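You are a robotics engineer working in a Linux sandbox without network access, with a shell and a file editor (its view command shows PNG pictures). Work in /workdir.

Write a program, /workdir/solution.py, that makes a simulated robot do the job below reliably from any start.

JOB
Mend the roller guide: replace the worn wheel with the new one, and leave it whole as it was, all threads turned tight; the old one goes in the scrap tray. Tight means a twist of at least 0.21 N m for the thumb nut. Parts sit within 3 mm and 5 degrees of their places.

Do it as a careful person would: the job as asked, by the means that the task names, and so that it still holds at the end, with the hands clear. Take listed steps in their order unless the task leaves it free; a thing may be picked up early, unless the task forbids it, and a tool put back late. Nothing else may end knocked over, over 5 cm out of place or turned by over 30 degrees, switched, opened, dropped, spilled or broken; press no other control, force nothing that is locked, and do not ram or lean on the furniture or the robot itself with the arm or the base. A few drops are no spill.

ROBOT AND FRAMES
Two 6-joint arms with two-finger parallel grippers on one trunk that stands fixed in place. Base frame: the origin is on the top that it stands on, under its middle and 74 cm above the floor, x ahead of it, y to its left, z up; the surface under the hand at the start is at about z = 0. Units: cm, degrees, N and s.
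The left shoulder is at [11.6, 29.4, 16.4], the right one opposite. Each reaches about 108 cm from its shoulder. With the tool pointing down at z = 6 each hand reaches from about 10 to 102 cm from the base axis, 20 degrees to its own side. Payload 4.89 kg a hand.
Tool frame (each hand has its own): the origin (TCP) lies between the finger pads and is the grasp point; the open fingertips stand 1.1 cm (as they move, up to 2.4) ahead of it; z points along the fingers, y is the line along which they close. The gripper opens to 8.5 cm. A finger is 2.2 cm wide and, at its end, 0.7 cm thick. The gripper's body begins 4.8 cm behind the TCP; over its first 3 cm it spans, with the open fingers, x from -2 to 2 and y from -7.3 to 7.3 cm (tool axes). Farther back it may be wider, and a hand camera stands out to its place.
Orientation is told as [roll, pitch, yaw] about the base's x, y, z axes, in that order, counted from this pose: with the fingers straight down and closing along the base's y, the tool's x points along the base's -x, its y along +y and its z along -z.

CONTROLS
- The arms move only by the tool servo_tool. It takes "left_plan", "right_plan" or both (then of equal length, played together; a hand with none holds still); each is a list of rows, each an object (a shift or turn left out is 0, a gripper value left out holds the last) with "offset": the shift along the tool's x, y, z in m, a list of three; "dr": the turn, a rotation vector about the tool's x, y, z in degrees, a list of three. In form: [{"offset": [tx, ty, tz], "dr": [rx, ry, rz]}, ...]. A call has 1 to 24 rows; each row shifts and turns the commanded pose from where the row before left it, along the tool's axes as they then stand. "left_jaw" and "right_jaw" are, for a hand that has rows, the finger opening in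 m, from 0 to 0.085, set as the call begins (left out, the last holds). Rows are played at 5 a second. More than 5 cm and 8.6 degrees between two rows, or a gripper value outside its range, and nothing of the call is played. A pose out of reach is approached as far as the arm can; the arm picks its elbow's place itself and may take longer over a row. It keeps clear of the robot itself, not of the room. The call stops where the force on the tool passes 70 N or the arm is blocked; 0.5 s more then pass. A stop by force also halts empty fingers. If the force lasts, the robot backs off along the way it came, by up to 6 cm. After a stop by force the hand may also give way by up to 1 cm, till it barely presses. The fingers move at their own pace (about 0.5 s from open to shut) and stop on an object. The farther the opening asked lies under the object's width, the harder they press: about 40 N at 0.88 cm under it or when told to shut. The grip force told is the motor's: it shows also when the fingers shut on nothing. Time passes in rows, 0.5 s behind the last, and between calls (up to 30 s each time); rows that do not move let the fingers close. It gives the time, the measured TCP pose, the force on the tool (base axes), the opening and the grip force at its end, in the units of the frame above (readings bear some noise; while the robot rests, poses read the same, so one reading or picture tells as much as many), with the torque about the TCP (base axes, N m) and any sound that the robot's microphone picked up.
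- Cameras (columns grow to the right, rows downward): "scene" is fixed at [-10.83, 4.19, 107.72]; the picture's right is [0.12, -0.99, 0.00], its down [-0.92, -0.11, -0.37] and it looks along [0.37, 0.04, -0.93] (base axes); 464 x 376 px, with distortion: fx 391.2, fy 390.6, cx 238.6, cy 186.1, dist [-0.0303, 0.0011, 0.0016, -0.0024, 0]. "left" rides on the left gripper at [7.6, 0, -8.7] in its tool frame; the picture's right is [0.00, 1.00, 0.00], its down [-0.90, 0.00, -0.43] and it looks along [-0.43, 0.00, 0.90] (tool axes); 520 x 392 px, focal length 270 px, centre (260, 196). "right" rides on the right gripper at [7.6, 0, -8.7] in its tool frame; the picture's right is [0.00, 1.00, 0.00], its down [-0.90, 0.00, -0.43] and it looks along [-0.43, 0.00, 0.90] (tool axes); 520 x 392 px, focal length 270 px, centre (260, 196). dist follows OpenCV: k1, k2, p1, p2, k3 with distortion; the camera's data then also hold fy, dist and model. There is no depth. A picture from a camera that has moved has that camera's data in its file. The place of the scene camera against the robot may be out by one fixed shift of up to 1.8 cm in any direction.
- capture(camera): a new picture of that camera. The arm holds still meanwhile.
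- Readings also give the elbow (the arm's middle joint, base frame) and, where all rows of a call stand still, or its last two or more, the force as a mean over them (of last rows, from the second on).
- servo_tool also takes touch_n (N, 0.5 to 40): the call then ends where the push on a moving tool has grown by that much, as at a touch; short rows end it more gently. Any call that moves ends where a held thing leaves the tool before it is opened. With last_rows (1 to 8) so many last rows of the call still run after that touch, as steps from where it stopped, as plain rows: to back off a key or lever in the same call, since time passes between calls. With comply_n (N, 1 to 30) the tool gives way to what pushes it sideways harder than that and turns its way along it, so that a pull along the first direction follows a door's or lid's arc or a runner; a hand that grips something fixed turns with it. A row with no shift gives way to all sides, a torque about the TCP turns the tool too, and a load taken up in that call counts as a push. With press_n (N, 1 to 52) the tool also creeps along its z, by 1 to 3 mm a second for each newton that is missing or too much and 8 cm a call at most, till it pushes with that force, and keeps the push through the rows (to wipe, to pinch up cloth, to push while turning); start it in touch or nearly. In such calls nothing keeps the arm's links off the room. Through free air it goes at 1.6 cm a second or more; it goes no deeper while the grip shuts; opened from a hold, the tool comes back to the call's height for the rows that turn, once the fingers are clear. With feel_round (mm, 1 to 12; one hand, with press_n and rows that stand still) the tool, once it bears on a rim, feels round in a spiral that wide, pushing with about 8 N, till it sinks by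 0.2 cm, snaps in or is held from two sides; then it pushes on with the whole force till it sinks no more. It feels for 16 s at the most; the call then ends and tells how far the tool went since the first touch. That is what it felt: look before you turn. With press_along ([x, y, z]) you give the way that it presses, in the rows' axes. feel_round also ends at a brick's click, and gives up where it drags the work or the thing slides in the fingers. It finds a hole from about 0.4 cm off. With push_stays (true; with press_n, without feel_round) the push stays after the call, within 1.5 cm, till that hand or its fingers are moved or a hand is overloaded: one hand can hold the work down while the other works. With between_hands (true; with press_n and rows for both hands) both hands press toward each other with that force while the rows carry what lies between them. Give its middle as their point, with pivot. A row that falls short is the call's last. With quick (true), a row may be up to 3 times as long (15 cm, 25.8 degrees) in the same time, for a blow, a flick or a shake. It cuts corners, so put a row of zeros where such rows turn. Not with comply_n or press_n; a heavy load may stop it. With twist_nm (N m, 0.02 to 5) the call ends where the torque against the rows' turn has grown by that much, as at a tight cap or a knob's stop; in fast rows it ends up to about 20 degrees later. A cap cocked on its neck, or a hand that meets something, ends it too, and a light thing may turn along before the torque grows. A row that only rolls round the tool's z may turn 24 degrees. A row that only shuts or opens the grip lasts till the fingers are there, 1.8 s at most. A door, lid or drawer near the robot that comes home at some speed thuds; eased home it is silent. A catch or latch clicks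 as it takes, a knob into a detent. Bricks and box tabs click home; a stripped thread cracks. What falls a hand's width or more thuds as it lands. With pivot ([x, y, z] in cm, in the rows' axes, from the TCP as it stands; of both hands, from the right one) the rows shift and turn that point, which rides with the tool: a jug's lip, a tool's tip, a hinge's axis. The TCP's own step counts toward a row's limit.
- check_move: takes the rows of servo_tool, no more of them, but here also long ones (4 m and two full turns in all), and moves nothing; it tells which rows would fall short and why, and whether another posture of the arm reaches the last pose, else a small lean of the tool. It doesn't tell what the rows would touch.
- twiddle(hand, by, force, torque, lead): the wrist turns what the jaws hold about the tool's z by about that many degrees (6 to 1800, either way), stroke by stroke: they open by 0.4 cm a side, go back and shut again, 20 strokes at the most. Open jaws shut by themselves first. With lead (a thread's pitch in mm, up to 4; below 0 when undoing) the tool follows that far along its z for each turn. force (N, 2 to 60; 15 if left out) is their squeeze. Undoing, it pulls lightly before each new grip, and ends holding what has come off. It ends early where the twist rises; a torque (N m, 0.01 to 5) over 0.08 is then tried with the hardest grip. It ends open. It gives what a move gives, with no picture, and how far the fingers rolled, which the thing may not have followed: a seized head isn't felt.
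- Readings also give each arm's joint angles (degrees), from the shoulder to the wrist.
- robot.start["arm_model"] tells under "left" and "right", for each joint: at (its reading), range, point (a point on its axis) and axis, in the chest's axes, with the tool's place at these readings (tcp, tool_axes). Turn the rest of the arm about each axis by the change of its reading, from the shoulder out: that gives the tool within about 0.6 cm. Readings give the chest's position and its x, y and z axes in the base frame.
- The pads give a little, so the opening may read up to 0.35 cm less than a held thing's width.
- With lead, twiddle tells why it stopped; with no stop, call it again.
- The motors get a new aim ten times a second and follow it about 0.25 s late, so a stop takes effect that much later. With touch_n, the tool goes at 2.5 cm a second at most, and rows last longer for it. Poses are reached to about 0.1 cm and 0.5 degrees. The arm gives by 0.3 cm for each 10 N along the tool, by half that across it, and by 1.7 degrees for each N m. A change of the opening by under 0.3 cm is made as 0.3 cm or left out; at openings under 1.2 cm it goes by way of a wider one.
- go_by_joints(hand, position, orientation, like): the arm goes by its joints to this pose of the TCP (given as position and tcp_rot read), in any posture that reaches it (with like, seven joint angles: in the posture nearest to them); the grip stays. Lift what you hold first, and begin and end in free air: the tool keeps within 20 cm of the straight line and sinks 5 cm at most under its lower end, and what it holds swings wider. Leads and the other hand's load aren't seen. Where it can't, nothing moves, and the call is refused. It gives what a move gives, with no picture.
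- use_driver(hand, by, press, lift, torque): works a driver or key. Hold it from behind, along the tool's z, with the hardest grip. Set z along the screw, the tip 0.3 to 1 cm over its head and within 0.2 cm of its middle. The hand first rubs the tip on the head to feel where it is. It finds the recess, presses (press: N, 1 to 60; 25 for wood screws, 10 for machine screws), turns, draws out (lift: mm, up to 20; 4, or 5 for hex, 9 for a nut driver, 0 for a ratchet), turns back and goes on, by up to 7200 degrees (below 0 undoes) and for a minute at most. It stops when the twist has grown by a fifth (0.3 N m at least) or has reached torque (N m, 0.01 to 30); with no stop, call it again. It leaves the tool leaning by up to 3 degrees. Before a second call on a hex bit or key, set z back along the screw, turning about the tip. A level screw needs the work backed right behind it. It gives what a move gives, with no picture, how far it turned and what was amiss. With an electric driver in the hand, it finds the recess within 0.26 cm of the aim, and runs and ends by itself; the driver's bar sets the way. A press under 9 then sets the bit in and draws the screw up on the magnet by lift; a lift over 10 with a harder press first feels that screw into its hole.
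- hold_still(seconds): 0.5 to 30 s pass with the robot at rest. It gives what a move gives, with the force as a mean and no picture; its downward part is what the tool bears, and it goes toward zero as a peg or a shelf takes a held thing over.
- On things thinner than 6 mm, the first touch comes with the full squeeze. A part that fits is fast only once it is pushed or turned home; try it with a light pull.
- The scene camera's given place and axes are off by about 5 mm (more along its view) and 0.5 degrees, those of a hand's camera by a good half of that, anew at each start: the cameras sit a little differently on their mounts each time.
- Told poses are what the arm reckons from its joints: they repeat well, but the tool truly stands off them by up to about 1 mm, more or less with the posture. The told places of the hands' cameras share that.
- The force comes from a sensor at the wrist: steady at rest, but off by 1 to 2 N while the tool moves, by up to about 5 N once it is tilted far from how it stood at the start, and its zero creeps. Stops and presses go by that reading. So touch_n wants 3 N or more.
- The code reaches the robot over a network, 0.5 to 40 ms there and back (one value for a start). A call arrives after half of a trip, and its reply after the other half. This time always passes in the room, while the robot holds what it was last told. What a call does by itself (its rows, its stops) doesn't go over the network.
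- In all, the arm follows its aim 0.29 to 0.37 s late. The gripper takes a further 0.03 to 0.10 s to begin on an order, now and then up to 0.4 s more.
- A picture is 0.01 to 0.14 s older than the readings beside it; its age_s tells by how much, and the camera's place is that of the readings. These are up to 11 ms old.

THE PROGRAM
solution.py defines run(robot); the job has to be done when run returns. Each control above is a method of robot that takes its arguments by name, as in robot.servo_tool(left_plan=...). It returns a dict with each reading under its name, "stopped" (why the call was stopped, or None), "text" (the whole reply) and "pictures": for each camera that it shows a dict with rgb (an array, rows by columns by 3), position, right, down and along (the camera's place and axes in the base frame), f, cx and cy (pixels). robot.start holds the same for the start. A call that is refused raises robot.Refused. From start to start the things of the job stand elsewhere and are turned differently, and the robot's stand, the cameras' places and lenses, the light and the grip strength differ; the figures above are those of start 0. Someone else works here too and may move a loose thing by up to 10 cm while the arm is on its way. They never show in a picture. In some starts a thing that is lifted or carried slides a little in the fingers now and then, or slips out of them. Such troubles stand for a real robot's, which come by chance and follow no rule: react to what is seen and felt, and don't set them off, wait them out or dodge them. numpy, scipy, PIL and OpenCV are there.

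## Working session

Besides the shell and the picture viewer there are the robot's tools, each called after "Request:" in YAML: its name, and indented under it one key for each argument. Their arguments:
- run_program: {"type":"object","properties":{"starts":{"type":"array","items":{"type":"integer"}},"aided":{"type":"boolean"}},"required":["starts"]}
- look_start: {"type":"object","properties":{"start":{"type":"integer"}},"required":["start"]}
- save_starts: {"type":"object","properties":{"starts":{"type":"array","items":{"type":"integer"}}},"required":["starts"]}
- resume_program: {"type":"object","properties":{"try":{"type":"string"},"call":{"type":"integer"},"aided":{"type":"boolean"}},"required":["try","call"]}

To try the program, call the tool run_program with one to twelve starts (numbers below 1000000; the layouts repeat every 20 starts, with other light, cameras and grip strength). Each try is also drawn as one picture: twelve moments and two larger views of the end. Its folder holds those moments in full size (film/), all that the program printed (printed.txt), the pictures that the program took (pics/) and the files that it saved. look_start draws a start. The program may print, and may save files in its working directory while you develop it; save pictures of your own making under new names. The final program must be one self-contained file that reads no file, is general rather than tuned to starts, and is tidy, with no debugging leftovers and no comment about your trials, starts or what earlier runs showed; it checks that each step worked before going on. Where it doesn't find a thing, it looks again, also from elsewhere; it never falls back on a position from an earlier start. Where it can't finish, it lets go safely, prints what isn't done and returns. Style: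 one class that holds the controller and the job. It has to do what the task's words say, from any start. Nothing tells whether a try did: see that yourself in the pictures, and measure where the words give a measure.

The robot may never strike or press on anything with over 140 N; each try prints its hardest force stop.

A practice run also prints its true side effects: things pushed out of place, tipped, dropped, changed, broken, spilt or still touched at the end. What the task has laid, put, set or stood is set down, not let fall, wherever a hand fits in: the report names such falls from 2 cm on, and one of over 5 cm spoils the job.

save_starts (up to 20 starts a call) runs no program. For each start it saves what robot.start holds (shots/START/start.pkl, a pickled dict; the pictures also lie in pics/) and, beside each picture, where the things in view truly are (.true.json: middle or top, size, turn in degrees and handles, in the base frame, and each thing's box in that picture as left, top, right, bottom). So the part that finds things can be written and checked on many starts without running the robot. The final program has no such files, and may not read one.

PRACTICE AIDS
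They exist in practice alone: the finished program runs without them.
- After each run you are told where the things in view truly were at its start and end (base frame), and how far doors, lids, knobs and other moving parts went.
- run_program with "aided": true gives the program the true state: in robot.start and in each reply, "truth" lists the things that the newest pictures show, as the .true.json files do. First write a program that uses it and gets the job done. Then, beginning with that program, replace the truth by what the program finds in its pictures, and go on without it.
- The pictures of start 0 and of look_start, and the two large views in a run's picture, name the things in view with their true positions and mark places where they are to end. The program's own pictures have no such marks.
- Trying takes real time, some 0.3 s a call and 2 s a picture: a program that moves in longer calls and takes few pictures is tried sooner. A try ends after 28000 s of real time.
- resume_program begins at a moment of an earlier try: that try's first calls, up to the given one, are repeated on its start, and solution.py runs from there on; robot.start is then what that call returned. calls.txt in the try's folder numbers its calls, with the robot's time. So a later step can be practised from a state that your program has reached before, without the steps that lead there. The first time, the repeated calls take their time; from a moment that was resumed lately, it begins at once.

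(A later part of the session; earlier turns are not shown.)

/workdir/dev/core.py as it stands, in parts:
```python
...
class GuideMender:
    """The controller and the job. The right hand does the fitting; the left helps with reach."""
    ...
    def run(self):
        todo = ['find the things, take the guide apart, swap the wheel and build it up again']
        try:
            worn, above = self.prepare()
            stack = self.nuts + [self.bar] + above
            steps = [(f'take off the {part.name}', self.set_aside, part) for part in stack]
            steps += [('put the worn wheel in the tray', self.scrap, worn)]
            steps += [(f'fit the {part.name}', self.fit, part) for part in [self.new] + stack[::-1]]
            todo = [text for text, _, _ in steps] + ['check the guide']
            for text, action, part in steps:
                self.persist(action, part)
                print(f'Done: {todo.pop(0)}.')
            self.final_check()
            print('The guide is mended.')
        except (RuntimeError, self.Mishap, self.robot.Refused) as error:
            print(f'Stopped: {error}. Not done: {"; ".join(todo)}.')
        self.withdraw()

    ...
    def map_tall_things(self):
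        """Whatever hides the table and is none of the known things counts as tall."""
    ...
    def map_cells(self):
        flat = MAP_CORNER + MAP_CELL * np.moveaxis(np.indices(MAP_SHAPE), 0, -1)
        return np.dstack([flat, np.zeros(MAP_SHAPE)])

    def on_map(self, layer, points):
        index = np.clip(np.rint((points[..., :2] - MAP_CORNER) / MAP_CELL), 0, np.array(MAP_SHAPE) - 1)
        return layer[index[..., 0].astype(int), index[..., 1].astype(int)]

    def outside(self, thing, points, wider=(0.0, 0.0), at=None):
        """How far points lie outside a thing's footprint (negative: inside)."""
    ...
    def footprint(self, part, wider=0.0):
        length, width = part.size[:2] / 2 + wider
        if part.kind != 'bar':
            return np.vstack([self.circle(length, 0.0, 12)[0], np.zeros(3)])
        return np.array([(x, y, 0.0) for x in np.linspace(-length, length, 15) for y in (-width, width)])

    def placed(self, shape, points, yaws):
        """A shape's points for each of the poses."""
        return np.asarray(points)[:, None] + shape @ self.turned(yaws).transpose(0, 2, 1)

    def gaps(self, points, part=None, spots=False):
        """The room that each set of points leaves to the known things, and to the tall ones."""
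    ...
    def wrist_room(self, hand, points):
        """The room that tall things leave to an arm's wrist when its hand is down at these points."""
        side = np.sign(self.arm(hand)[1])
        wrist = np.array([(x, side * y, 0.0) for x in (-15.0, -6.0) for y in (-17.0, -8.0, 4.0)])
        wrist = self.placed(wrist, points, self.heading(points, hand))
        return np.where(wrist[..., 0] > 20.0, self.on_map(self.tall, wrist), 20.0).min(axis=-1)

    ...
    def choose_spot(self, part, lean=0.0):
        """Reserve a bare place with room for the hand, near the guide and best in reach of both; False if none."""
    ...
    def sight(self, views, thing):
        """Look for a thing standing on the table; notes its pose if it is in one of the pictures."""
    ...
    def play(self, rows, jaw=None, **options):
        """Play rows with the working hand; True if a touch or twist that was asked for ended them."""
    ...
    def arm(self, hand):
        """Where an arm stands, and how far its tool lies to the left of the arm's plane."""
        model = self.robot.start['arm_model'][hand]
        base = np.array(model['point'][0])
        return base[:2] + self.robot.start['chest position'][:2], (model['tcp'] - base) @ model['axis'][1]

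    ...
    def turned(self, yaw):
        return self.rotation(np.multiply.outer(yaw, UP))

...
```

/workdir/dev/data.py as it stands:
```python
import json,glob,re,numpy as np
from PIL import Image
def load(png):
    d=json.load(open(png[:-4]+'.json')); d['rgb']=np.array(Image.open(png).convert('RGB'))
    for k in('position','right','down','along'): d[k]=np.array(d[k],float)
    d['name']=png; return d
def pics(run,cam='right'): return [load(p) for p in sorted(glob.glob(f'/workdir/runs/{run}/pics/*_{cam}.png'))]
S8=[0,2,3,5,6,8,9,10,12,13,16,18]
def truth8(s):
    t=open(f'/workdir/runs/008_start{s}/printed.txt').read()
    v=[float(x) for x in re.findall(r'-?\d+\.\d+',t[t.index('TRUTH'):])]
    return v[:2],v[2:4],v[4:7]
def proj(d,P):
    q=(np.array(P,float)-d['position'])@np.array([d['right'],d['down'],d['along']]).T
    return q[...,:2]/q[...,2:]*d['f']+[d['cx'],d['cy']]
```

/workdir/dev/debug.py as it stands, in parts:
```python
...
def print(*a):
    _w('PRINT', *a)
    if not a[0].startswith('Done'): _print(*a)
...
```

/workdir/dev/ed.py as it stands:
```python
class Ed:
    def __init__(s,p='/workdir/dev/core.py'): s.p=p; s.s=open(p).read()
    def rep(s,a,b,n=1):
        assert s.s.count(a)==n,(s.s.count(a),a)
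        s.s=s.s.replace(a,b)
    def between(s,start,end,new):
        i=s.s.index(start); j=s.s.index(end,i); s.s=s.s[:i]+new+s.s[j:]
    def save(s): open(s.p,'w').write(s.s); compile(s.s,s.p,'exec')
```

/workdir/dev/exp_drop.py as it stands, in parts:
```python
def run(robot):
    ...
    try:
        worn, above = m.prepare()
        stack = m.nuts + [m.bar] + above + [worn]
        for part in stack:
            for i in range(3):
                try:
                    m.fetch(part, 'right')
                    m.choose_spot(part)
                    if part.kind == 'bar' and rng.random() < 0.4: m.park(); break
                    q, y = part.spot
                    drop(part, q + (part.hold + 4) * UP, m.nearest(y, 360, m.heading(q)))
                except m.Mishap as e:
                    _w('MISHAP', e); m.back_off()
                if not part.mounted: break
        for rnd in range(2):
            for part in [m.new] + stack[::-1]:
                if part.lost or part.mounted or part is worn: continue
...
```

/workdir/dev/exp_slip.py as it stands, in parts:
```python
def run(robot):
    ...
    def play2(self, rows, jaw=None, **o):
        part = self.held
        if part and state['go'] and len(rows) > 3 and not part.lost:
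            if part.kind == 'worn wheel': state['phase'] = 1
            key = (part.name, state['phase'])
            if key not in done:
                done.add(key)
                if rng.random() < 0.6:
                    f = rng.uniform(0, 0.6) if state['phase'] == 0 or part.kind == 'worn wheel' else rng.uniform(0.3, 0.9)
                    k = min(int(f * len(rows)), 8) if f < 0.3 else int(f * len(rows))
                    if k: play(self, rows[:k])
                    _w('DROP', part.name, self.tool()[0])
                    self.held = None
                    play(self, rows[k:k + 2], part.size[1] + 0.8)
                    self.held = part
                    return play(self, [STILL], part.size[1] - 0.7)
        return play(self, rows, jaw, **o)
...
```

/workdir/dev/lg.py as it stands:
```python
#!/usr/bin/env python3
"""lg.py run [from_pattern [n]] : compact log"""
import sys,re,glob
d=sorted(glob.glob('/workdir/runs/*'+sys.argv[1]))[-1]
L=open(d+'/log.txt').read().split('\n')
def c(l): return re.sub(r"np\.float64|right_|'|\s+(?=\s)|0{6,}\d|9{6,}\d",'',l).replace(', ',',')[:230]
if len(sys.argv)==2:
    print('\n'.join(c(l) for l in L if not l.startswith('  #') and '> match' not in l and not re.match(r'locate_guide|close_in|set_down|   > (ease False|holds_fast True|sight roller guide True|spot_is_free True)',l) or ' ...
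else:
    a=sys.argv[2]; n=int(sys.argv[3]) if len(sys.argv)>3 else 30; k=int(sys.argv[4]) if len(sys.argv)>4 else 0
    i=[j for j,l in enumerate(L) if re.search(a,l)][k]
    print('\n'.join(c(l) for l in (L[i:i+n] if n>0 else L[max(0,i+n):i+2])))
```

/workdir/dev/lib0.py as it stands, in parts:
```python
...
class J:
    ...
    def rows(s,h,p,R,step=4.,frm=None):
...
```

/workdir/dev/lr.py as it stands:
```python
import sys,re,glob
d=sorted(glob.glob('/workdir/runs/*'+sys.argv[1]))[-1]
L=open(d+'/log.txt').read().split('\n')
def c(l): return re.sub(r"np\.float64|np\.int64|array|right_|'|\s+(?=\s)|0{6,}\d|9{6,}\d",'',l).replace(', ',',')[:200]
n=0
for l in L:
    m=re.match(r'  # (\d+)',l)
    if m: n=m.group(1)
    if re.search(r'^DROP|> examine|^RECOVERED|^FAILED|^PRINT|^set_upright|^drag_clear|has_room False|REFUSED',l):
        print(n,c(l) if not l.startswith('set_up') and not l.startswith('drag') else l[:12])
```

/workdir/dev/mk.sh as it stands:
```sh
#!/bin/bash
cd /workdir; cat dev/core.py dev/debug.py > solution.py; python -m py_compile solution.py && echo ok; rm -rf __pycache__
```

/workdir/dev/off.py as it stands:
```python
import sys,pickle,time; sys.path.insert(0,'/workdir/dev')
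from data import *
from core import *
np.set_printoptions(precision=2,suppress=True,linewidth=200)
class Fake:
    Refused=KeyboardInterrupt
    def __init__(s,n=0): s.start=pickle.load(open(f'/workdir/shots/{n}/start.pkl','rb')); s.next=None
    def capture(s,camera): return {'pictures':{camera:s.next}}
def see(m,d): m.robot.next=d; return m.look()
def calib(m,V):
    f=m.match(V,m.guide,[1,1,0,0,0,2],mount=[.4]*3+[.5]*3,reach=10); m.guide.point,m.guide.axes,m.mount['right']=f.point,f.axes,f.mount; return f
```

```bash
cd /workdir/dev; python t7.py 2>&1 | cut -c1-250; ./mk.sh
```

```text
0 [12.66 28.27] [ 19.78 -22.22] 87 [26.35  9.77] 90 ['bar(13,7)w19', 'wheel(36,-10)w11', 'spacer(18,-10)w16', 'nut(44,-11)w9', 'nut(34,-18)w3', ('lean', array([ 46. , -18.5]))] 1.0
2 [17.17 13.36] [ 32.69 -23.09] 58 [31.1   5.05] 90 ['bar(44,6)w-1', 'wheel(18,2)w15', 'spacer(18,-6)w10', 'nut(19,-14)w11', 'nut(40,25)w6', ('lean', array([ 11.5, -11. ]))] 1.0
3 [27.29 29.55] [ 23.39 -25.99] 90 [31.34  4.88] 90 ['bar(44,6)w9', 'wheel(18,6)w15', 'spacer(18,-4)w13', 'nut(18,-11)w15', 'nut(19,16)w18', ('lean', array([ 41.5, -26. ]))] 1.3
5 [10.75 20.74] [ 10.3  -11.51] 89 [21.64  9.79] 90 ['bar(24,-17)w6', 'wheel(12,10)w8', 'spacer(20,-11)w7', 'nut(28,-23)w0', 'nut(32,31)w-8', ('lean', array([ 34., -32.]))] 0.8
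6 [41.24 11.43] [ 27.36 -15.88] 100 [31.09  9.91] 90 ['bar(18,10)w16', 'wheel(44,2)w12', 'spacer(44,-6)w15', 'nut(38,-11)w9', 'nut(34,34)w4', ('lean', array([ 44.5, -23. ]))] 1.0
8 [17.36 21.51] [ 41.  -21.4] 117 [31.54  9.84] 90 ['bar(14,8)w19', 'wheel(43,6)w8', 'spacer(22,10)w15', 'nut(43,-4)w15', 'nut(34,34)w2', ('lean', array([13. , -3.5]))] 1.1
9 [36.93 26.66] [ 21.05 -29.13] 115 [26.7   4.76] 90 ['bar(13,10)w12', 'wheel(13,-12)w12', 'spacer(26,-17)w5', 'nut(20,-16)w10', 'nut(19,16)w8', ('lean', array([ 37. , -36.5]))] 1.0
10 [15.67  6.17] [ 40.4  -22.73] 105 [26.58  9.94] 90 ['bar(25,-16)w5', 'wheel(16,-5)w11', 'spacer(12,13)w15', 'nut(44,-5)w9', 'nut(34,30)w-3', ('lean', array([11.5,  1. ]))] 1.0
12 [33.07  8.95] [ 28.47 -31.64] 101 [20.91 -0.29] 90 ['bar(37,-16)w14', 'wheel(30,20)w2', 'spacer(12,-11)w13', 'nut(46,-17)w7', 'nut(12,13)w17', ('lean', array([ 44.5, -20. ]))] 1.2
13 [37.98 13.51] [ 12.41 -22.68] 145 [26.67  4.86] 90 ['bar(13,10)w18', 'wheel(38,-5)w13', 'spacer(36,4)w8', 'nut(26,-17)w4', 'nut(34,25)w2', ('lean', array([ 34. , -24.5]))] 1.2
16 [25.26 16.56] [ 30.99 -33.74] 112 [31.91 -5.24] 90 ['bar(18,-5)w12', 'wheel(36,19)w2', 'spacer(24,-5)w14', 'nut(42,-20)w14', 'nut(31,26)w7', ('lean', array([ 11.5, -14. ]))] 1.3
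18 [15.83 -1.52] [ 19.21 -30.67] 93 [26.48 -0.17] 90 ['bar(40,1)w0', 'wheel(13,10)w18', 'spacer(13,-10)w15', 'nut(34,-22)w4', 'nut(34,20)w7', ('lean', array([16., 16.]))] 1.1
ok
```

Request:
run_program:
  starts: [83,84,86,88,91,93,97,99,94,85,80,89]
  aided: true

```text
start 83: the program ran to its end; ended at 859 s after 515 calls; force stops 0; side effects: none; picture: runs/021_start83/film.png
truly, at the start (base frame, cm): wheel middle [31.5, 12.4, 3.0], turned -90.0 degrees; wheel middle [31.5, 12.4, 7.0], turned -90.0 degrees; wheel middle [27.5, 29.7, 1.1], turned -128.0 degrees; wheel middle [31.5, 5.0, 7.0], turned -90.0 degrees; wheel middle [31.5, -2.4, 3.0], turned -90.0 degrees; black spacer middle [31.5, -2.4, 5.0], turned -90.0 degrees; wheel middle [31.5, -2.4, 7.0], turned -90.0 degrees; tie bar middle [31.5, 5.0, 8.8], turned -90.0 degrees; thumb nut middle [31.5, 18.2, 10.6], turned -90.0 degrees; thumb nut middle [31.5, -8.2, 10.6], turned -90.0 degrees; worn wheel middle [31.5, 5.0, 3.0], turned -90.0 degrees; scrap top [23.6, -25.7, 0.4], turned -90.0 degrees; leaflet middle [63.1, 16.5, 13.3], turned -79.0 degrees; guide base middle [31.5, 5.0, 5.1], turned -90.0 degrees
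truly, at the end (base frame, cm): wheel middle [31.4, 12.3, 3.0], turned -90.0 degrees; wheel middle [31.4, 12.3, 7.0], turned -90.0 degrees; wheel middle [31.5, 4.9, 3.0], turned -98.0 degrees; wheel middle [31.5, 4.9, 7.0], turned -90.0 degrees; wheel middle [31.4, -2.5, 3.0], turned -90.0 degrees; black spacer middle [31.4, -2.5, 5.0], turned -90.0 degrees; wheel middle [31.4, -2.5, 7.0], turned -90.0 degrees; tie bar middle [31.4, 5.0, 8.8], turned -90.0 degrees; thumb nut middle [31.5, 18.1, 10.6], turned 18.0 degrees; thumb nut middle [31.4, -8.3, 10.6], turned 26.0 degrees; worn wheel middle [22.9, -26.0, 1.5], turned -31.0 degrees; scrap top [23.6, -25.7, 0.4], turned -90.0 degrees; guide base middle [31.4, 4.9, 5.1], turned -90.0 degrees; scrap tray middle [23.6, -25.7, 1.8], turned -90.0 degrees; leaflet middle [63.1, 16.5, 13.3], turned -79.0 degrees
The guide is mended.

start 84: the program ran to its end; ended at 785 s after 504 calls; force stops 0; side effects: none; picture: runs/021_start84/film.png
truly, at the start (base frame, cm): wheel middle [26.5, 12.4, 3.0], turned -90.0 degrees; wheel middle [26.5, 12.4, 7.0], turned -90.0 degrees; wheel middle [21.6, 28.9, 1.1], turned 87.0 degrees; wheel middle [26.5, 5.0, 7.0], turned -90.0 degrees; wheel middle [26.5, -2.4, 3.0], turned -90.0 degrees; wheel middle [26.5, -2.4, 7.0], turned -90.0 degrees; tie bar middle [26.5, 5.0, 8.8], turned -90.0 degrees; thumb nut middle [26.5, 18.2, 10.6], turned -90.0 degrees; thumb nut middle [26.5, -8.2, 10.6], turned -90.0 degrees; worn wheel middle [26.5, 5.0, 3.0], turned -90.0 degrees; scrap top [36.3, -23.5, 0.4], turned -91.0 degrees; leaflet middle [58.5, -3.5, 13.3], turned -89.0 degrees; scrap tray middle [36.3, -23.5, 1.8], turned -91.0 degrees; guide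 base middle [26.5, 5.0, 5.1], turned -90.0 degrees
truly, at the end (base frame, cm): wheel middle [26.4, 12.4, 3.0], turned -90.0 degrees; wheel middle [26.4, 12.4, 7.0], turned -90.0 degrees; wheel middle [26.4, 5.0, 3.0], turned 101.0 degrees; wheel middle [26.4, 5.0, 7.0], turned -15.0 degrees; wheel middle [26.4, -2.4, 3.0], turned -90.0 degrees; wheel middle [26.4, -2.4, 7.0], turned -90.0 degrees; tie bar middle [26.3, 5.0, 8.8], turned -90.0 degrees; thumb nut middle [26.4, 18.2, 10.6], turned 32.0 degrees; thumb nut middle [26.3, -8.2, 10.6], turned 31.0 degrees; worn wheel middle [35.9, -23.3, 1.5], turned -165.0 degrees; scrap top [36.3, -23.5, 0.4], turned -91.0 degrees; guide base middle [26.4, 5.0, 5.1], turned -90.0 degrees; leaflet middle [58.5, -3.5, 13.3], turned -89.0 degrees; scrap tray middle [36.3, -23.5, 1.8], turned -91.0 degrees
The guide is mended.

start 86: the program ran to its end; ended at 789 s after 501 calls; force stops 0; side effects: none; picture: runs/021_start86/film.png
truly, at the start (base frame, cm): wheel middle [31.5, 17.4, 3.0], turned -90.0 degrees; wheel middle [31.5, 17.4, 7.0], turned -90.0 degrees; wheel middle [41.6, 11.6, 1.1], turned -156.0 degrees; wheel middle [31.5, 10.0, 7.0], turned -90.0 degrees; wheel middle [31.5, 2.6, 3.0], turned -90.0 degrees; wheel middle [31.5, 2.6, 7.0], turned -90.0 degrees; tie bar middle [31.5, 10.0, 8.8], turned -90.0 degrees; thumb nut middle [31.5, 23.2, 10.6], turned -90.0 degrees; thumb nut middle [31.5, -3.2, 10.6], turned -90.0 degrees; worn wheel middle [31.5, 10.0, 3.0], turned -90.0 degrees; scrap top [27.5, -16.2, 0.4], turned -80.0 degrees; leaflet middle [62.0, 14.5, 13.3], turned -73.0 degrees; scrap tray middle [27.5, -16.2, 1.8], turned -80.0 degrees; guide base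 middle [31.5, 10.0, 5.1], turned -90.0 degrees; tape measure middle [69.0, -42.0, 3.3], turned -70.0 degrees
truly, at the end (base frame, cm): wheel middle [31.2, 17.4, 3.0], turned -90.0 degrees; wheel middle [31.2, 17.4, 7.0], turned -90.0 degrees; wheel middle [31.3, 10.0, 3.0], turned 144.0 degrees; wheel middle [31.3, 10.0, 7.0], turned -90.0 degrees; wheel middle [31.3, 2.6, 3.0], turned -90.0 degrees; wheel middle [31.3, 2.6, 7.0], turned -90.0 degrees; tie bar middle [31.3, 10.0, 8.8], turned -90.0 degrees; thumb nut middle [31.2, 23.2, 10.6], turned 18.0 degrees; thumb nut middle [31.3, -3.2, 10.6], turned 16.0 degrees; worn wheel middle [27.4, -16.3, 1.5], turned -150.0 degrees; scrap top [27.5, -16.2, 0.4], turned -80.0 degrees; guide base middle [31.3, 10.0, 5.1], turned -90.0 degrees; scrap tray middle [27.5, -16.2, 1.8], turned -80.0 degrees; leaflet middle [62.0, 14.5, 13.3], turned -73.0 degrees
The guide is mended.

start 88: the program ran to its end; ended at 862 s after 518 calls; force stops 0; side effects: none; picture: runs/021_start88/film.png
truly, at the start (base frame, cm): wheel middle [31.5, 17.4, 3.0], turned -90.0 degrees; wheel middle [31.5, 17.4, 7.0], turned -90.0 degrees; wheel middle [17.4, 21.6, 1.1], turned 40.0 degrees; black spacer middle [31.5, 10.0, 5.0], turned -90.0 degrees; wheel middle [31.5, 10.0, 7.0], turned -90.0 degrees; wheel middle [31.5, 2.6, 3.0], turned -90.0 degrees; black spacer middle [31.5, 2.6, 5.0], turned -90.0 degrees; wheel middle [31.5, 2.6, 7.0], turned -90.0 degrees; tie bar middle [31.5, 10.0, 8.8], turned -90.0 degrees; thumb nut middle [31.5, 23.2, 10.6], turned -90.0 degrees; thumb nut middle [31.5, -3.2, 10.6], turned -90.0 degrees; worn wheel middle [31.5, 10.0, 3.0], turned -90.0 degrees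; scrap top [40.6, -21.0, 0.4], turned -63.0 degrees; leaflet middle [58.8, 15.0, 13.3], turned -74.0 degrees; scrap tray middle [40.6, -21.0, 1.8], turned -63.0 degrees; guide base middle [31.5, 10.0, 5.1], turned -90.0 degrees
truly, at the end (base frame, cm): wheel middle [31.4, 17.4, 3.0], turned -90.0 degrees; wheel middle [31.4, 17.4, 7.0], turned -90.0 degrees; wheel middle [31.3, 10.0, 3.0], turned 40.0 degrees; black spacer middle [31.3, 10.0, 5.0], turned -64.0 degrees; wheel middle [31.3, 9.9, 7.0], turned -15.0 degrees; wheel middle [31.3, 2.6, 3.0], turned -90.0 degrees; black spacer middle [31.3, 2.6, 5.0], turned -90.0 degrees; wheel middle [31.3, 2.6, 7.0], turned -90.0 degrees; tie bar middle [31.3, 9.9, 8.8], turned -90.0 degrees; thumb nut middle [31.4, 23.2, 10.6], turned 137.0 degrees; thumb nut middle [31.3, -3.2, 10.6], turned 29.0 degrees; worn wheel middle [40.9, -21.0, 1.5], turned -165.0 degrees; scrap top [40.6, -21.0, 0.4], turned -63.0 degrees; guide base middle [31.4, 10.0, 5.1], turned -90.0 degrees; leaflet middle [58.8, 15.0, 13.3], turned -74.0 degrees
With the upper wheel: it has slid in the fingers.
The guide is mended.

start 91: the program ran to its end; ended at 862 s after 533 calls; force stops 0; side effects: none; picture: runs/021_start91/film.png
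truly, at the start (base frame, cm): wheel middle [31.5, 12.4, 3.0], turned -90.0 degrees; black spacer middle [31.5, 12.4, 5.0], turned -90.0 degrees; wheel middle [31.5, 12.4, 7.0], turned -90.0 degrees; wheel middle [34.4, 31.1, 1.1], turned 79.0 degrees; wheel middle [31.5, 5.0, 7.0], turned -90.0 degrees; wheel middle [31.5, -2.4, 3.0], turned -90.0 degrees; wheel middle [31.5, -2.4, 7.0], turned -90.0 degrees; tie bar middle [31.5, 5.0, 8.8], turned -90.0 degrees; thumb nut middle [31.5, 18.2, 10.6], turned -90.0 degrees; thumb nut middle [31.5, -8.2, 10.6], turned -90.0 degrees; worn wheel middle [31.5, 5.0, 3.0], turned -90.0 degrees; leaflet middle [62.1, 9.9, 13.3], turned -102.0 degrees; scrap tray middle [32.0, -20.8, 1.8], turned -97.0 degrees; guide base middle [31.5, 5.0, 5.1], turned -90.0 degrees; tape measure middle [69.0, -47.0, 3.3], turned -70.0 degrees
truly, at the end (base frame, cm): wheel middle [31.4, 12.3, 3.0], turned -90.0 degrees; black spacer middle [31.4, 12.3, 5.0], turned -90.0 degrees; wheel middle [31.4, 12.3, 7.0], turned -90.0 degrees; wheel middle [31.4, 4.9, 3.0], turned 124.0 degrees; wheel middle [31.5, 4.9, 7.0], turned -121.0 degrees; wheel middle [31.4, -2.5, 3.0], turned -90.0 degrees; wheel middle [31.4, -2.5, 7.0], turned -90.0 degrees; tie bar middle [31.4, 4.9, 8.8], turned -90.0 degrees; thumb nut middle [31.5, 18.1, 10.6], turned 32.0 degrees; thumb nut middle [31.4, -8.3, 10.6], turned 12.0 degrees; worn wheel middle [32.2, -20.4, 1.5], turned -165.0 degrees; scrap top [32.0, -20.8, 0.4], turned -97.0 degrees; guide base middle [31.4, 4.9, 5.1], turned -90.0 degrees; scrap tray middle [32.0, -20.8, 1.8], turned -97.0 degrees; leaflet middle [62.1, 9.9, 13.3], turned -102.0 degrees
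With the thumb nut 1: the fingers did not get it.
The guide is mended.

start 93: the program ran to its end; ended at 830 s after 506 calls; force stops 0; side effects: none; picture: runs/021_start93/film.png
truly, at the start (base frame, cm): wheel middle [26.5, 12.4, 3.0], turned -90.0 degrees; wheel middle [26.5, 12.4, 7.0], turned -90.0 degrees; wheel middle [37.9, 13.7, 1.1], turned -136.0 degrees; wheel middle [26.5, 5.0, 7.0], turned -90.0 degrees; wheel middle [26.5, -2.4, 3.0], turned -90.0 degrees; wheel middle [26.5, -2.4, 7.0], turned -90.0 degrees; tie bar middle [26.5, 5.0, 8.8], turned -90.0 degrees; thumb nut middle [26.5, 18.2, 10.6], turned -90.0 degrees; thumb nut middle [26.5, -8.2, 10.6], turned -90.0 degrees; worn wheel middle [26.5, 5.0, 3.0], turned -90.0 degrees; scrap top [14.3, -23.2, 0.4], turned -123.0 degrees; leaflet middle [55.4, 14.5, 13.3], turned -85.0 degrees; tape measure middle [64.0, -47.0, 3.3], turned -70.0 degrees
truly, at the end (base frame, cm): wheel middle [26.4, 12.2, 3.0], turned -90.0 degrees; wheel middle [26.4, 12.2, 7.0], turned -90.0 degrees; wheel middle [26.3, 4.8, 3.0], turned -106.0 degrees; wheel middle [26.3, 4.8, 7.0], turned -90.0 degrees; wheel middle [26.3, -2.6, 3.0], turned -90.0 degrees; wheel middle [26.3, -2.6, 7.0], turned -90.0 degrees; tie bar middle [26.3, 4.8, 8.8], turned -91.0 degrees; thumb nut middle [26.4, 18.0, 10.6], turned 27.0 degrees; thumb nut middle [26.2, -8.4, 10.6], turned 5.0 degrees; worn wheel middle [14.0, -23.5, 1.5], turned -60.0 degrees; scrap top [14.3, -23.2, 0.4], turned -123.0 degrees; guide base middle [26.3, 4.8, 5.1], turned -90.0 degrees; leaflet middle [55.4, 14.5, 13.3], turned -85.0 degrees; scrap tray middle [14.3, -23.2, 1.8], turned -123.0 degrees
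The guide is mended.

start 97: the program ran to its end; ended at 822 s after 498 calls; force stops 0; side effects: none; picture: runs/021_start97/film.png
truly, at the start (base frame, cm): wheel middle [31.5, 7.4, 3.0], turned -90.0 degrees; wheel middle [31.5, 7.4, 7.0], turned -90.0 degrees; wheel middle [30.5, 28.4, 1.1], turned -68.0 degrees; wheel middle [31.5, 0.0, 7.0], turned -90.0 degrees; wheel middle [31.5, -7.4, 3.0], turned -90.0 degrees; wheel middle [31.5, -7.4, 7.0], turned -90.0 degrees; tie bar middle [31.5, 0.0, 8.8], turned -90.0 degrees; thumb nut middle [31.5, 13.2, 10.6], turned -90.0 degrees; thumb nut middle [31.5, -13.2, 10.6], turned -90.0 degrees; worn wheel middle [31.5, 0.0, 3.0], turned -90.0 degrees; scrap top [25.1, -31.6, 0.4], turned -83.0 degrees; leaflet middle [62.7, 13.3, 13.3], turned -80.0 degrees; tape measure middle [69.0, -52.0, 3.3], turned -70.0 degrees; guide base middle [31.5, 0.0, 5.1], turned -90.0 degrees
truly, at the end (base frame, cm): wheel middle [31.4, 7.4, 3.0], turned -90.0 degrees; wheel middle [31.4, 7.4, 7.0], turned -90.0 degrees; wheel middle [31.4, 0.0, 3.0], turned -69.0 degrees; wheel middle [31.4, 0.0, 7.0], turned -97.0 degrees; wheel middle [31.4, -7.4, 3.0], turned -90.0 degrees; wheel middle [31.4, -7.4, 7.0], turned -90.0 degrees; tie bar middle [31.4, 0.1, 8.8], turned -90.0 degrees; thumb nut middle [31.5, 13.2, 10.6], turned 31.0 degrees; thumb nut middle [31.4, -13.2, 10.6], turned 27.0 degrees; worn wheel middle [25.2, -31.8, 1.5], turned -15.0 degrees; scrap top [25.1, -31.6, 0.4], turned -83.0 degrees; guide base middle [31.4, 0.0, 5.1], turned -90.0 degrees; scrap tray middle [25.1, -31.6, 1.8], turned -83.0 degrees; leaflet middle [62.7, 13.3, 13.3], turned -80.0 degrees
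The guide is mended.

start 99: the program ran to its end; ended at 833 s after 507 calls; force stops 0; side effects: none; picture: runs/021_start99/film.png
truly, at the start (base frame, cm): wheel middle [26.5, 7.4, 3.0], turned -90.0 degrees; wheel middle [26.5, 7.4, 7.0], turned -90.0 degrees; wheel middle [28.5, 33.6, 1.1], turned -45.0 degrees; wheel middle [26.5, 0.0, 7.0], turned -90.0 degrees; wheel middle [26.5, -7.4, 3.0], turned -90.0 degrees; wheel middle [26.5, -7.4, 7.0], turned -90.0 degrees; tie bar middle [26.5, 0.0, 8.8], turned -90.0 degrees; thumb nut middle [26.5, 13.2, 10.6], turned -90.0 degrees; thumb nut middle [26.5, -13.2, 10.6], turned -90.0 degrees; worn wheel middle [26.5, 0.0, 3.0], turned -90.0 degrees; scrap top [25.1, -34.4, 0.4], turned -90.0 degrees; leaflet middle [56.6, 1.4, 13.3], turned -86.0 degrees
truly, at the end (base frame, cm): wheel middle [26.3, 7.4, 3.0], turned -90.0 degrees; wheel middle [26.3, 7.4, 7.0], turned -90.0 degrees; wheel middle [26.3, 0.0, 3.0], turned -45.0 degrees; wheel middle [26.4, 0.0, 7.0], turned -83.0 degrees; wheel middle [26.3, -7.4, 3.0], turned -90.0 degrees; wheel middle [26.3, -7.4, 7.0], turned -90.0 degrees; tie bar middle [26.3, -0.1, 8.8], turned -90.0 degrees; thumb nut middle [26.4, 13.2, 10.6], turned 21.0 degrees; thumb nut middle [26.3, -13.2, 10.6], turned 23.0 degrees; worn wheel middle [25.1, -34.5, 1.5], turned -30.0 degrees; scrap top [25.1, -34.4, 0.4], turned -90.0 degrees; guide base middle [26.3, 0.0, 5.1], turned -90.0 degrees; leaflet middle [56.6, 1.4, 13.3], turned -86.0 degrees
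The guide is mended.

start 94: the program ran to its end; ended at 828 s after 517 calls; force stops 0; side effects: none; picture: runs/021_start94/film.png
truly, at the start (base frame, cm): wheel middle [26.5, 17.4, 3.0], turned -90.0 degrees; black spacer middle [26.5, 17.4, 5.0], turned -90.0 degrees; wheel middle [26.5, 17.4, 7.0], turned -90.0 degrees; wheel middle [17.5, 32.6, 1.1], turned -85.0 degrees; black spacer middle [26.5, 10.0, 5.0], turned -90.0 degrees; wheel middle [26.5, 10.0, 7.0], turned -90.0 degrees; wheel middle [26.5, 2.6, 3.0], turned -90.0 degrees; black spacer middle [26.5, 2.6, 5.0], turned -90.0 degrees; wheel middle [26.5, 2.6, 7.0], turned -90.0 degrees; tie bar middle [26.5, 10.0, 8.8], turned -90.0 degrees; thumb nut middle [26.5, 23.2, 10.6], turned -90.0 degrees; thumb nut middle [26.5, -3.2, 10.6], turned -90.0 degrees; worn wheel middle [26.5, 10.0, 3.0], turned -90.0 degrees; scrap top [30.1, -16.0, 0.4], turned -86.0 degrees; guide base middle [26.5, 10.0, 5.1], turned -90.0 degrees; leaflet middle [54.6, 22.5, 13.3], turned -94.0 degrees
truly, at the end (base frame, cm): wheel middle [26.5, 17.3, 3.0], turned -90.0 degrees; black spacer middle [26.5, 17.3, 5.0], turned -90.0 degrees; wheel middle [26.5, 17.3, 7.0], turned -90.0 degrees; wheel middle [26.4, 9.9, 3.0], turned -160.0 degrees; black spacer middle [26.4, 9.9, 5.0], turned -90.0 degrees; wheel middle [26.4, 9.9, 7.0], turned -90.0 degrees; wheel middle [26.4, 2.5, 3.0], turned -90.0 degrees; black spacer middle [26.4, 2.5, 5.0], turned -90.0 degrees; wheel middle [26.4, 2.5, 7.0], turned -90.0 degrees; tie bar middle [26.4, 9.9, 8.8], turned -90.0 degrees; thumb nut middle [26.5, 23.1, 10.6], turned 29.0 degrees; thumb nut middle [26.4, -3.3, 10.6], turned 18.0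 degrees; worn wheel middle [30.6, -15.7, 1.5], turned -150.0 degrees; scrap top [30.1, -16.0, 0.4], turned -86.0 degrees; guide base middle [26.4, 9.9, 5.1], turned -90.0 degrees; scrap tray middle [30.1, -16.0, 1.8], turned -86.0 degrees
With the thumb nut 1: the fingers did not get it.
The guide is mended.

start 85: the program ran to its end; ended at 874 s after 527 calls; force stops 0; side effects: none; picture: runs/021_start85/film.png
truly, at the start (base frame, cm): wheel middle [21.5, 17.4, 3.0], turned -90.0 degrees; wheel middle [21.5, 17.4, 7.0], turned -90.0 degrees; wheel middle [10.7, 20.5, 1.1], turned -76.0 degrees; black spacer middle [21.5, 10.0, 5.0], turned -90.0 degrees; wheel middle [21.5, 10.0, 7.0], turned -90.0 degrees; wheel middle [21.5, 2.6, 3.0], turned -90.0 degrees; black spacer middle [21.5, 2.6, 5.0], turned -90.0 degrees; wheel middle [21.5, 2.6, 7.0], turned -90.0 degrees; tie bar middle [21.5, 10.0, 8.8], turned -90.0 degrees; thumb nut middle [21.5, 23.2, 10.6], turned -90.0 degrees; thumb nut middle [21.5, -3.2, 10.6], turned -90.0 degrees; worn wheel middle [21.5, 10.0, 3.0], turned -90.0 degrees; scrap top [10.6, -12.1, 0.4], turned -90.0 degrees; leaflet middle [43.6, 1.3, 13.3], turned -97.0 degrees; guide base middle [21.5, 10.0, 5.1], turned -90.0 degrees
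truly, at the end (base frame, cm): wheel middle [21.2, 17.4, 3.0], turned -90.0 degrees; wheel middle [21.2, 17.4, 7.0], turned -90.0 degrees; wheel middle [21.2, 10.0, 3.0], turned -16.0 degrees; black spacer middle [21.3, 9.9, 5.0], turned -90.0 degrees; wheel middle [21.3, 10.0, 7.0], turned -90.0 degrees; wheel middle [21.3, 2.6, 3.0], turned -90.0 degrees; black spacer middle [21.3, 2.6, 5.0], turned -90.0 degrees; wheel middle [21.3, 2.6, 7.0], turned -90.0 degrees; tie bar middle [21.3, 9.9, 8.8], turned -90.0 degrees; thumb nut middle [21.2, 23.2, 10.6], turned -135.0 degrees; thumb nut middle [21.3, -3.2, 10.6], turned 22.0 degrees; worn wheel middle [10.9, -11.3, 1.5], turned -180.0 degrees; scrap top [10.6, -12.1, 0.4], turned -90.0 degrees; guide base middle [21.3, 10.0, 5.1], turned -90.0 degrees; leaflet middle [43.6, 1.3, 13.3], turned -97.0 degrees; scrap tray middle [10.6, -12.1, 1.8], turned -90.0 degrees
The guide is mended.

start 80: the program ran to its end; ended at 931 s after 586 calls; force stops 0; side effects: none; picture: runs/021_start80/film.png
truly, at the start (base frame, cm): wheel middle [26.5, 17.4, 3.0], turned -90.0 degrees; wheel middle [26.5, 17.4, 7.0], turned -90.0 degrees; wheel middle [26.5, 10.0, 7.0], turned -90.0 degrees; wheel middle [26.5, 2.6, 3.0], turned -90.0 degrees; wheel middle [26.5, 2.6, 7.0], turned -90.0 degrees; tie bar middle [26.5, 10.0, 8.8], turned -90.0 degrees; thumb nut middle [26.5, 23.2, 10.6], turned -90.0 degrees; thumb nut middle [26.5, -3.2, 10.6], turned -90.0 degrees; worn wheel middle [26.5, 10.0, 3.0], turned -90.0 degrees; scrap top [19.8, -21.6, 0.4], turned -93.0 degrees; leaflet middle [48.3, 18.3, 13.3], turned -75.0 degrees
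truly, at the end (base frame, cm): wheel middle [26.4, 17.4, 3.0], turned -90.0 degrees; wheel middle [26.4, 17.4, 7.0], turned -90.0 degrees; wheel middle [26.3, 10.0, 3.0], turned -7.0 degrees; wheel middle [26.4, 10.0, 7.0], turned -98.0 degrees; wheel middle [26.3, 2.6, 3.0], turned -90.0 degrees; wheel middle [26.3, 2.6, 7.0], turned -90.0 degrees; tie bar middle [26.3, 10.0, 8.8], turned -90.0 degrees; thumb nut middle [26.4, 23.2, 10.6], turned 33.0 degrees; thumb nut middle [26.3, -3.2, 10.6], turned 18.0 degrees; worn wheel middle [19.6, -21.3, 1.5], turned -31.0 degrees; scrap top [19.8, -21.6, 0.4], turned -93.0 degrees; guide base middle [26.4, 10.0, 5.1], turned -90.0 degrees; leaflet middle [48.3, 18.3, 13.3], turned -75.0 degrees; scrap tray middle [19.8, -21.6, 1.8], turned -93.0 degrees
With the tie bar: it slipped out of the fingers.
With the spacer: the fingers did not get it.
With the upper wheel: it has slid in the fingers.
The guide is mended.

start 89: the program ran to its end; ended at 873 s after 542 calls; force stops 0; side effects: none; picture: runs/021_start89/film.png
truly, at the start (base frame, cm): wheel middle [26.5, 12.4, 3.0], turned -90.0 degrees; black spacer middle [26.5, 12.4, 5.0], turned -90.0 degrees; wheel middle [26.5, 12.4, 7.0], turned -90.0 degrees; wheel middle [37.0, 27.0, 1.1], turned 0.0 degrees; wheel middle [26.5, 5.0, 7.0], turned -90.0 degrees; wheel middle [26.5, -2.4, 3.0], turned -90.0 degrees; wheel middle [26.5, -2.4, 7.0], turned -90.0 degrees; tie bar middle [26.5, 5.0, 8.8], turned -90.0 degrees; thumb nut middle [26.5, 18.2, 10.6], turned -90.0 degrees; thumb nut middle [26.5, -8.2, 10.6], turned -90.0 degrees; worn wheel middle [26.5, 5.0, 3.0], turned -90.0 degrees; leaflet middle [48.1, -4.4,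 13.3], turned -99.0 degrees
truly, at the end (base frame, cm): wheel middle [26.4, 12.4, 3.0], turned -90.0 degrees; wheel middle [26.4, 12.4, 7.0], turned -90.0 degrees; wheel middle [26.5, 5.0, 3.0], turned 0.0 degrees; wheel middle [26.4, 5.0, 7.0], turned -90.0 degrees; wheel middle [26.4, -2.4, 3.0], turned -90.0 degrees; wheel middle [26.4, -2.4, 7.0], turned -90.0 degrees; tie bar middle [26.4, 5.0, 8.8], turned -90.0 degrees; thumb nut middle [26.5, 18.2, 10.6], turned 51.0 degrees; thumb nut middle [26.4, -8.2, 10.6], turned 33.0 degrees; worn wheel middle [20.4, -28.3, 1.5], turned -135.0 degrees; scrap top [20.5, -28.8, 0.4], turned -66.0 degrees; guide base middle [26.4, 5.0, 5.1], turned -90.0 degrees; leaflet middle [48.1, -4.4, 13.3], turned -99.0 degrees
With the thumb nut 2: the fingers did not get it.
The guide is mended.
```

```bash
cd /workdir/dev; for r in 91 94 80 89; do echo == $r; python lg.py 021_start$r 'PRINT With .*did not get it' -22 | grep -E 'sight|close_in|jaw' | cut -c1-150 | tail -4; python lr.py 021_start$r | grep examine | cut -c1-160; done; python - <<'E'
import glob,re
for d in sorted(glob.glob('/workdir/runs/021*')):
    L=open(d+'/log.txt').read().split('\n'); out=[]; last=[]
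    for l in L:
        if '> twist' in l: last.append(float(l.split()[-1]))
        if l.startswith('PRINT Done: fit the thumb'): out.append((last[0],last[-2:])); last=[]
    print(d[-7:],out)
E
```

```text
== 91
 > sight roller guide True [31.45 4.94 0. ] 90.06
 > sight thumb nut 1 True [ 44.57 -12.58 0. ] 44.7
close_in thumb nut 1 [ 44.57 -12.58 0. ] 44.7 3.0 
 # 424 694.0 r 1 {jaw: (0.024)} [44.61,-12.58,3.01] [0.0,-0.1,44.6] F [-0.53,0.37,0.31] T [-0.05,-0.1,0.0] w 2.36 0.0 
450  > examine thumb nut 1 [ 43.67 -18.41 0. ] (([ 43.58,-18.38,1.83]),0,0,4) TRUE [([43.5,-18.3,1.2],0,-95.0)]
== 94
 > sight roller guide True [26.39 9.91 0. ] 89.77
 > sight thumb nut 1 True [44.48 -9.57 0. ] 90.2
close_in thumb nut 1 [44.48 -9.57 0. ] 90.2 3.0 
 # 417 666.0 r 1 {jaw: (0.024)} [44.45,-9.54,3.15] [-0.1,0.0,90.3] F [0.0,-0.31,0.07] T [0.07,0.03,0.03] w 2.41 0.1 
443  > examine thumb nut 1 [ 51.56 -10.54 0. ] (([ 51.36,-10.65,1.76]),0,0,4) TRUE [([51.4,-10.6,1.2],0,-60.0)]
== 80
 # 297 506.5 r 12 {jaw: 0.04} [34.08,-18.44,10.11] [0.3,0.2,90.0] F [0.0,1.0,0.4] T [-0.14,0.01,0.01] w 4.0 0.1 
 > sight spacer True [ 33.98 -18.39 0. ] 89.7
close_in spacer [ 33.98 -18.39 0. ] 89.7 3.0 
 # 303 513.3 r 1 {jaw: (0.015)} [34.0,-18.34,2.92] [-0.1,-0.1,89.7] F [-0.4,0.25,0.56] T [-0.06,-0.04,0.01] w 1.47 0.1 
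329  > examine spacer [ 30.7 -25.07 0. ] (([ 30.74,-25.01,1.1 ]),0,0,4) TRUE [([30.8,-25.2,0.9],0,-95.0)]
== 89
 # 366 590.8 r 4 {jaw: 0.046} [19.04,16.0,14.11] [-0.3,0.0,-0.1] F [0.5,-1.1,-0.4] T [0.15,0.06,0.0] w 4.56 0.1 
 > sight thumb nut 2 True [19.18 16.05 0. ] -0.1
close_in thumb nut 2 [19.18 16.05 0. ] -0.1 3.0 
 # 372 596.9 r 1 {jaw: (0.024)} [19.17,16.07,3.13] [-0.4,-0.1,-0.1] F [0.54,-0.5,-0.18] T [0.08,0.11,0.01] w 2.38 0.0 
398  > examine thumb nut 2 [15.82 7.55 0. ] (([15.88,7.55,1.79]),0,0,4) TRUE [([15.8,7.5,1.2],0,-162.0)]
start80 [(-0.02, [0.34, 0.36]), (0.07, [0.44, 0.54])]
start83 [(-0.04, [0.33, 0.35]), (-0.05, [0.43, 0.38])]
start84 [(-0.03, [0.35, 0.34]), (0.03, [0.37, 0.42])]
start85 [(0.03, [0.41, 0.41]), (-0.07, [0.4, 0.47])]
start86 [(0.02, [0.41, 0.36]), (-0.03, [0.35, 0.42])]
start88 [(0.05, [0.4, 0.45]), (0.1, [0.45, 0.45])]
start89 [(-0.01, [0.33, 0.34]), (0.0, [0.35, 0.34])]
start91 [(-0.03, [0.37, 0.37]), (0.04, [0.46, 0.46])]
start93 [(0.03, [0.44, 0.54]), (0.02, [0.36, 0.41])]
start94 [(0.0, [0.36, 0.49]), (-0.01, [0.35, 0.46])]
start97 [(-0.06, [0.35, 0.42]), (0.05, [0.38, 0.45])]
start99 [(0.05, [0.54, 0.59]), (-0.01, [0.53, 0.34])]
```

```bash
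cd /workdir/dev; cat > t13.py <<'E'
from off import *
import cv2,copy
rng=np.random.default_rng(0); bad=0; n=0; far=0
for s in (5,12,9,0):
    m=GuideMender(Fake(s)); P=pics(f'008_start{s}')
    wanted=[m.guide,m.tray,m.new]
    for d in P:
        if d['position'][2]>38:
            v=see(m,d); wanted=[t for t in wanted if not m.sight([v],t)]
        else: see(m,d)
    cells=m.map_cells()
    base=m.bare|(m.outside(m.tray,cells)<4)|(m.outside(m.new,cells)<3)
    for k in range(25):
        g=m.guide.point
        while True:
            m.tray.point=np.array([g[0]+rng.uniform(-14,14),g[1]-rng.uniform(22,35),0]); m.tray.axes=m.turned(90+rng.uniform(-35,35))
            m.new.point=np.array([g[0]+rng.uniform(-15,12),g[1]+rng.uniform(-5,30),0])
            if m.outside(m.guide,m.new.point)>5 and m.on_map(base,m.new.point) and m.tray.point[0]>10: break
        m.bare=base&(m.outside(m.tray,cells)>1.0)&(m.outside(m.new,cells)>0.7)
        m.map_tall_things(); parts=[m.bar]+m.rollers[3:5]+m.nuts
        for p in parts: p.spot=None
        ok=[m.choose_spot(p) for p in parts]; n+=1
        if not all(ok): bad+=1; print(s,'NO SPOT',ok,m.tray.point,m.new.point)
        else:
            # overlap of reserved spots
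            gap=min(m.gaps(m.placed(m.footprint(p),[p.spot[0]],[p.spot[1]]),p,True)[0][0] for p in parts)
            w=min(m.wrist_room('right',p.spot[0][None])[0] for p in parts)
            if gap<1.5 or w<-9: print(s,'tight',round(gap,1),round(w,1),m.tray.point[:2],m.new.point[:2],[p.spot[0][:2].tolist() for p in parts])
print(n,bad, m.arm('left'),m.arm('right'))
E
python t13.py
```

```text
5 tight 3.4 -9.4 [ 25.48 -15.71] [ 7.09 33.26] [[11.5, -11.0], [11.5, 11.5], [32.5, 31.0], [32.5, -27.5], [38.5, 31.0]]
5 tight 2.9 -9.4 [ 28.21 -21.45] [ 9.75 30.31] [[11.5, -11.0], [11.5, 11.5], [19.0, -12.5], [32.5, 31.0], [38.5, 31.0]]
5 tight 3.4 -9.4 [ 24.85 -12.58] [ 7.07 31.32] [[11.5, -14.0], [11.5, 11.5], [32.5, 31.0], [31.0, -27.5], [38.5, 31.0]]
5 tight 2.7 -9.4 [ 30.39 -20.89] [31.64 30.98] [[11.5, -11.0], [11.5, 11.5], [19.0, -12.5], [25.0, -11.0], [38.5, 31.0]]
100 0 (array([ 6.  , 42.03]), np.float64(-13.403016)) (array([  6.  , -41.97]), np.float64(13.403405999999999))
```

```bash
cd /workdir/dev; python - <<'E'
from ed import Ed
e=Ed()
e.rep('''        except (RuntimeError, self.Mishap, self.robot.Refused) as error:
            print(f'Stopped''','''        except (RuntimeError, ValueError, self.Mishap, self.robot.Refused) as error:
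            print(f'Stopped''')
e.rep('''            except (RuntimeError, self.Mishap, self.robot.Refused) as error:
                print(f'While withdrawing''','''            except (RuntimeError, ValueError, self.Mishap, self.robot.Refused) as error:
                print(f'While withdrawing''')
e.save()
s=open('exp_slip.py').read().replace('rng.random() < 0.6','rng.random() < 0.4').replace("play(self, rows[k:k + 2], part.size[1] + 0.8)","play(self, rows[k:k + 1], part.size[1] + 0.8)")
open('exp_slip.py','w').write(s)
E
cp core.py core_v6.py; cd ..; cat dev/core.py dev/debug.py dev/exp_slip.py > solution.py; python -m py_compile solution.py && echo ok; rm -rf __pycache__
```

```text
ok
```

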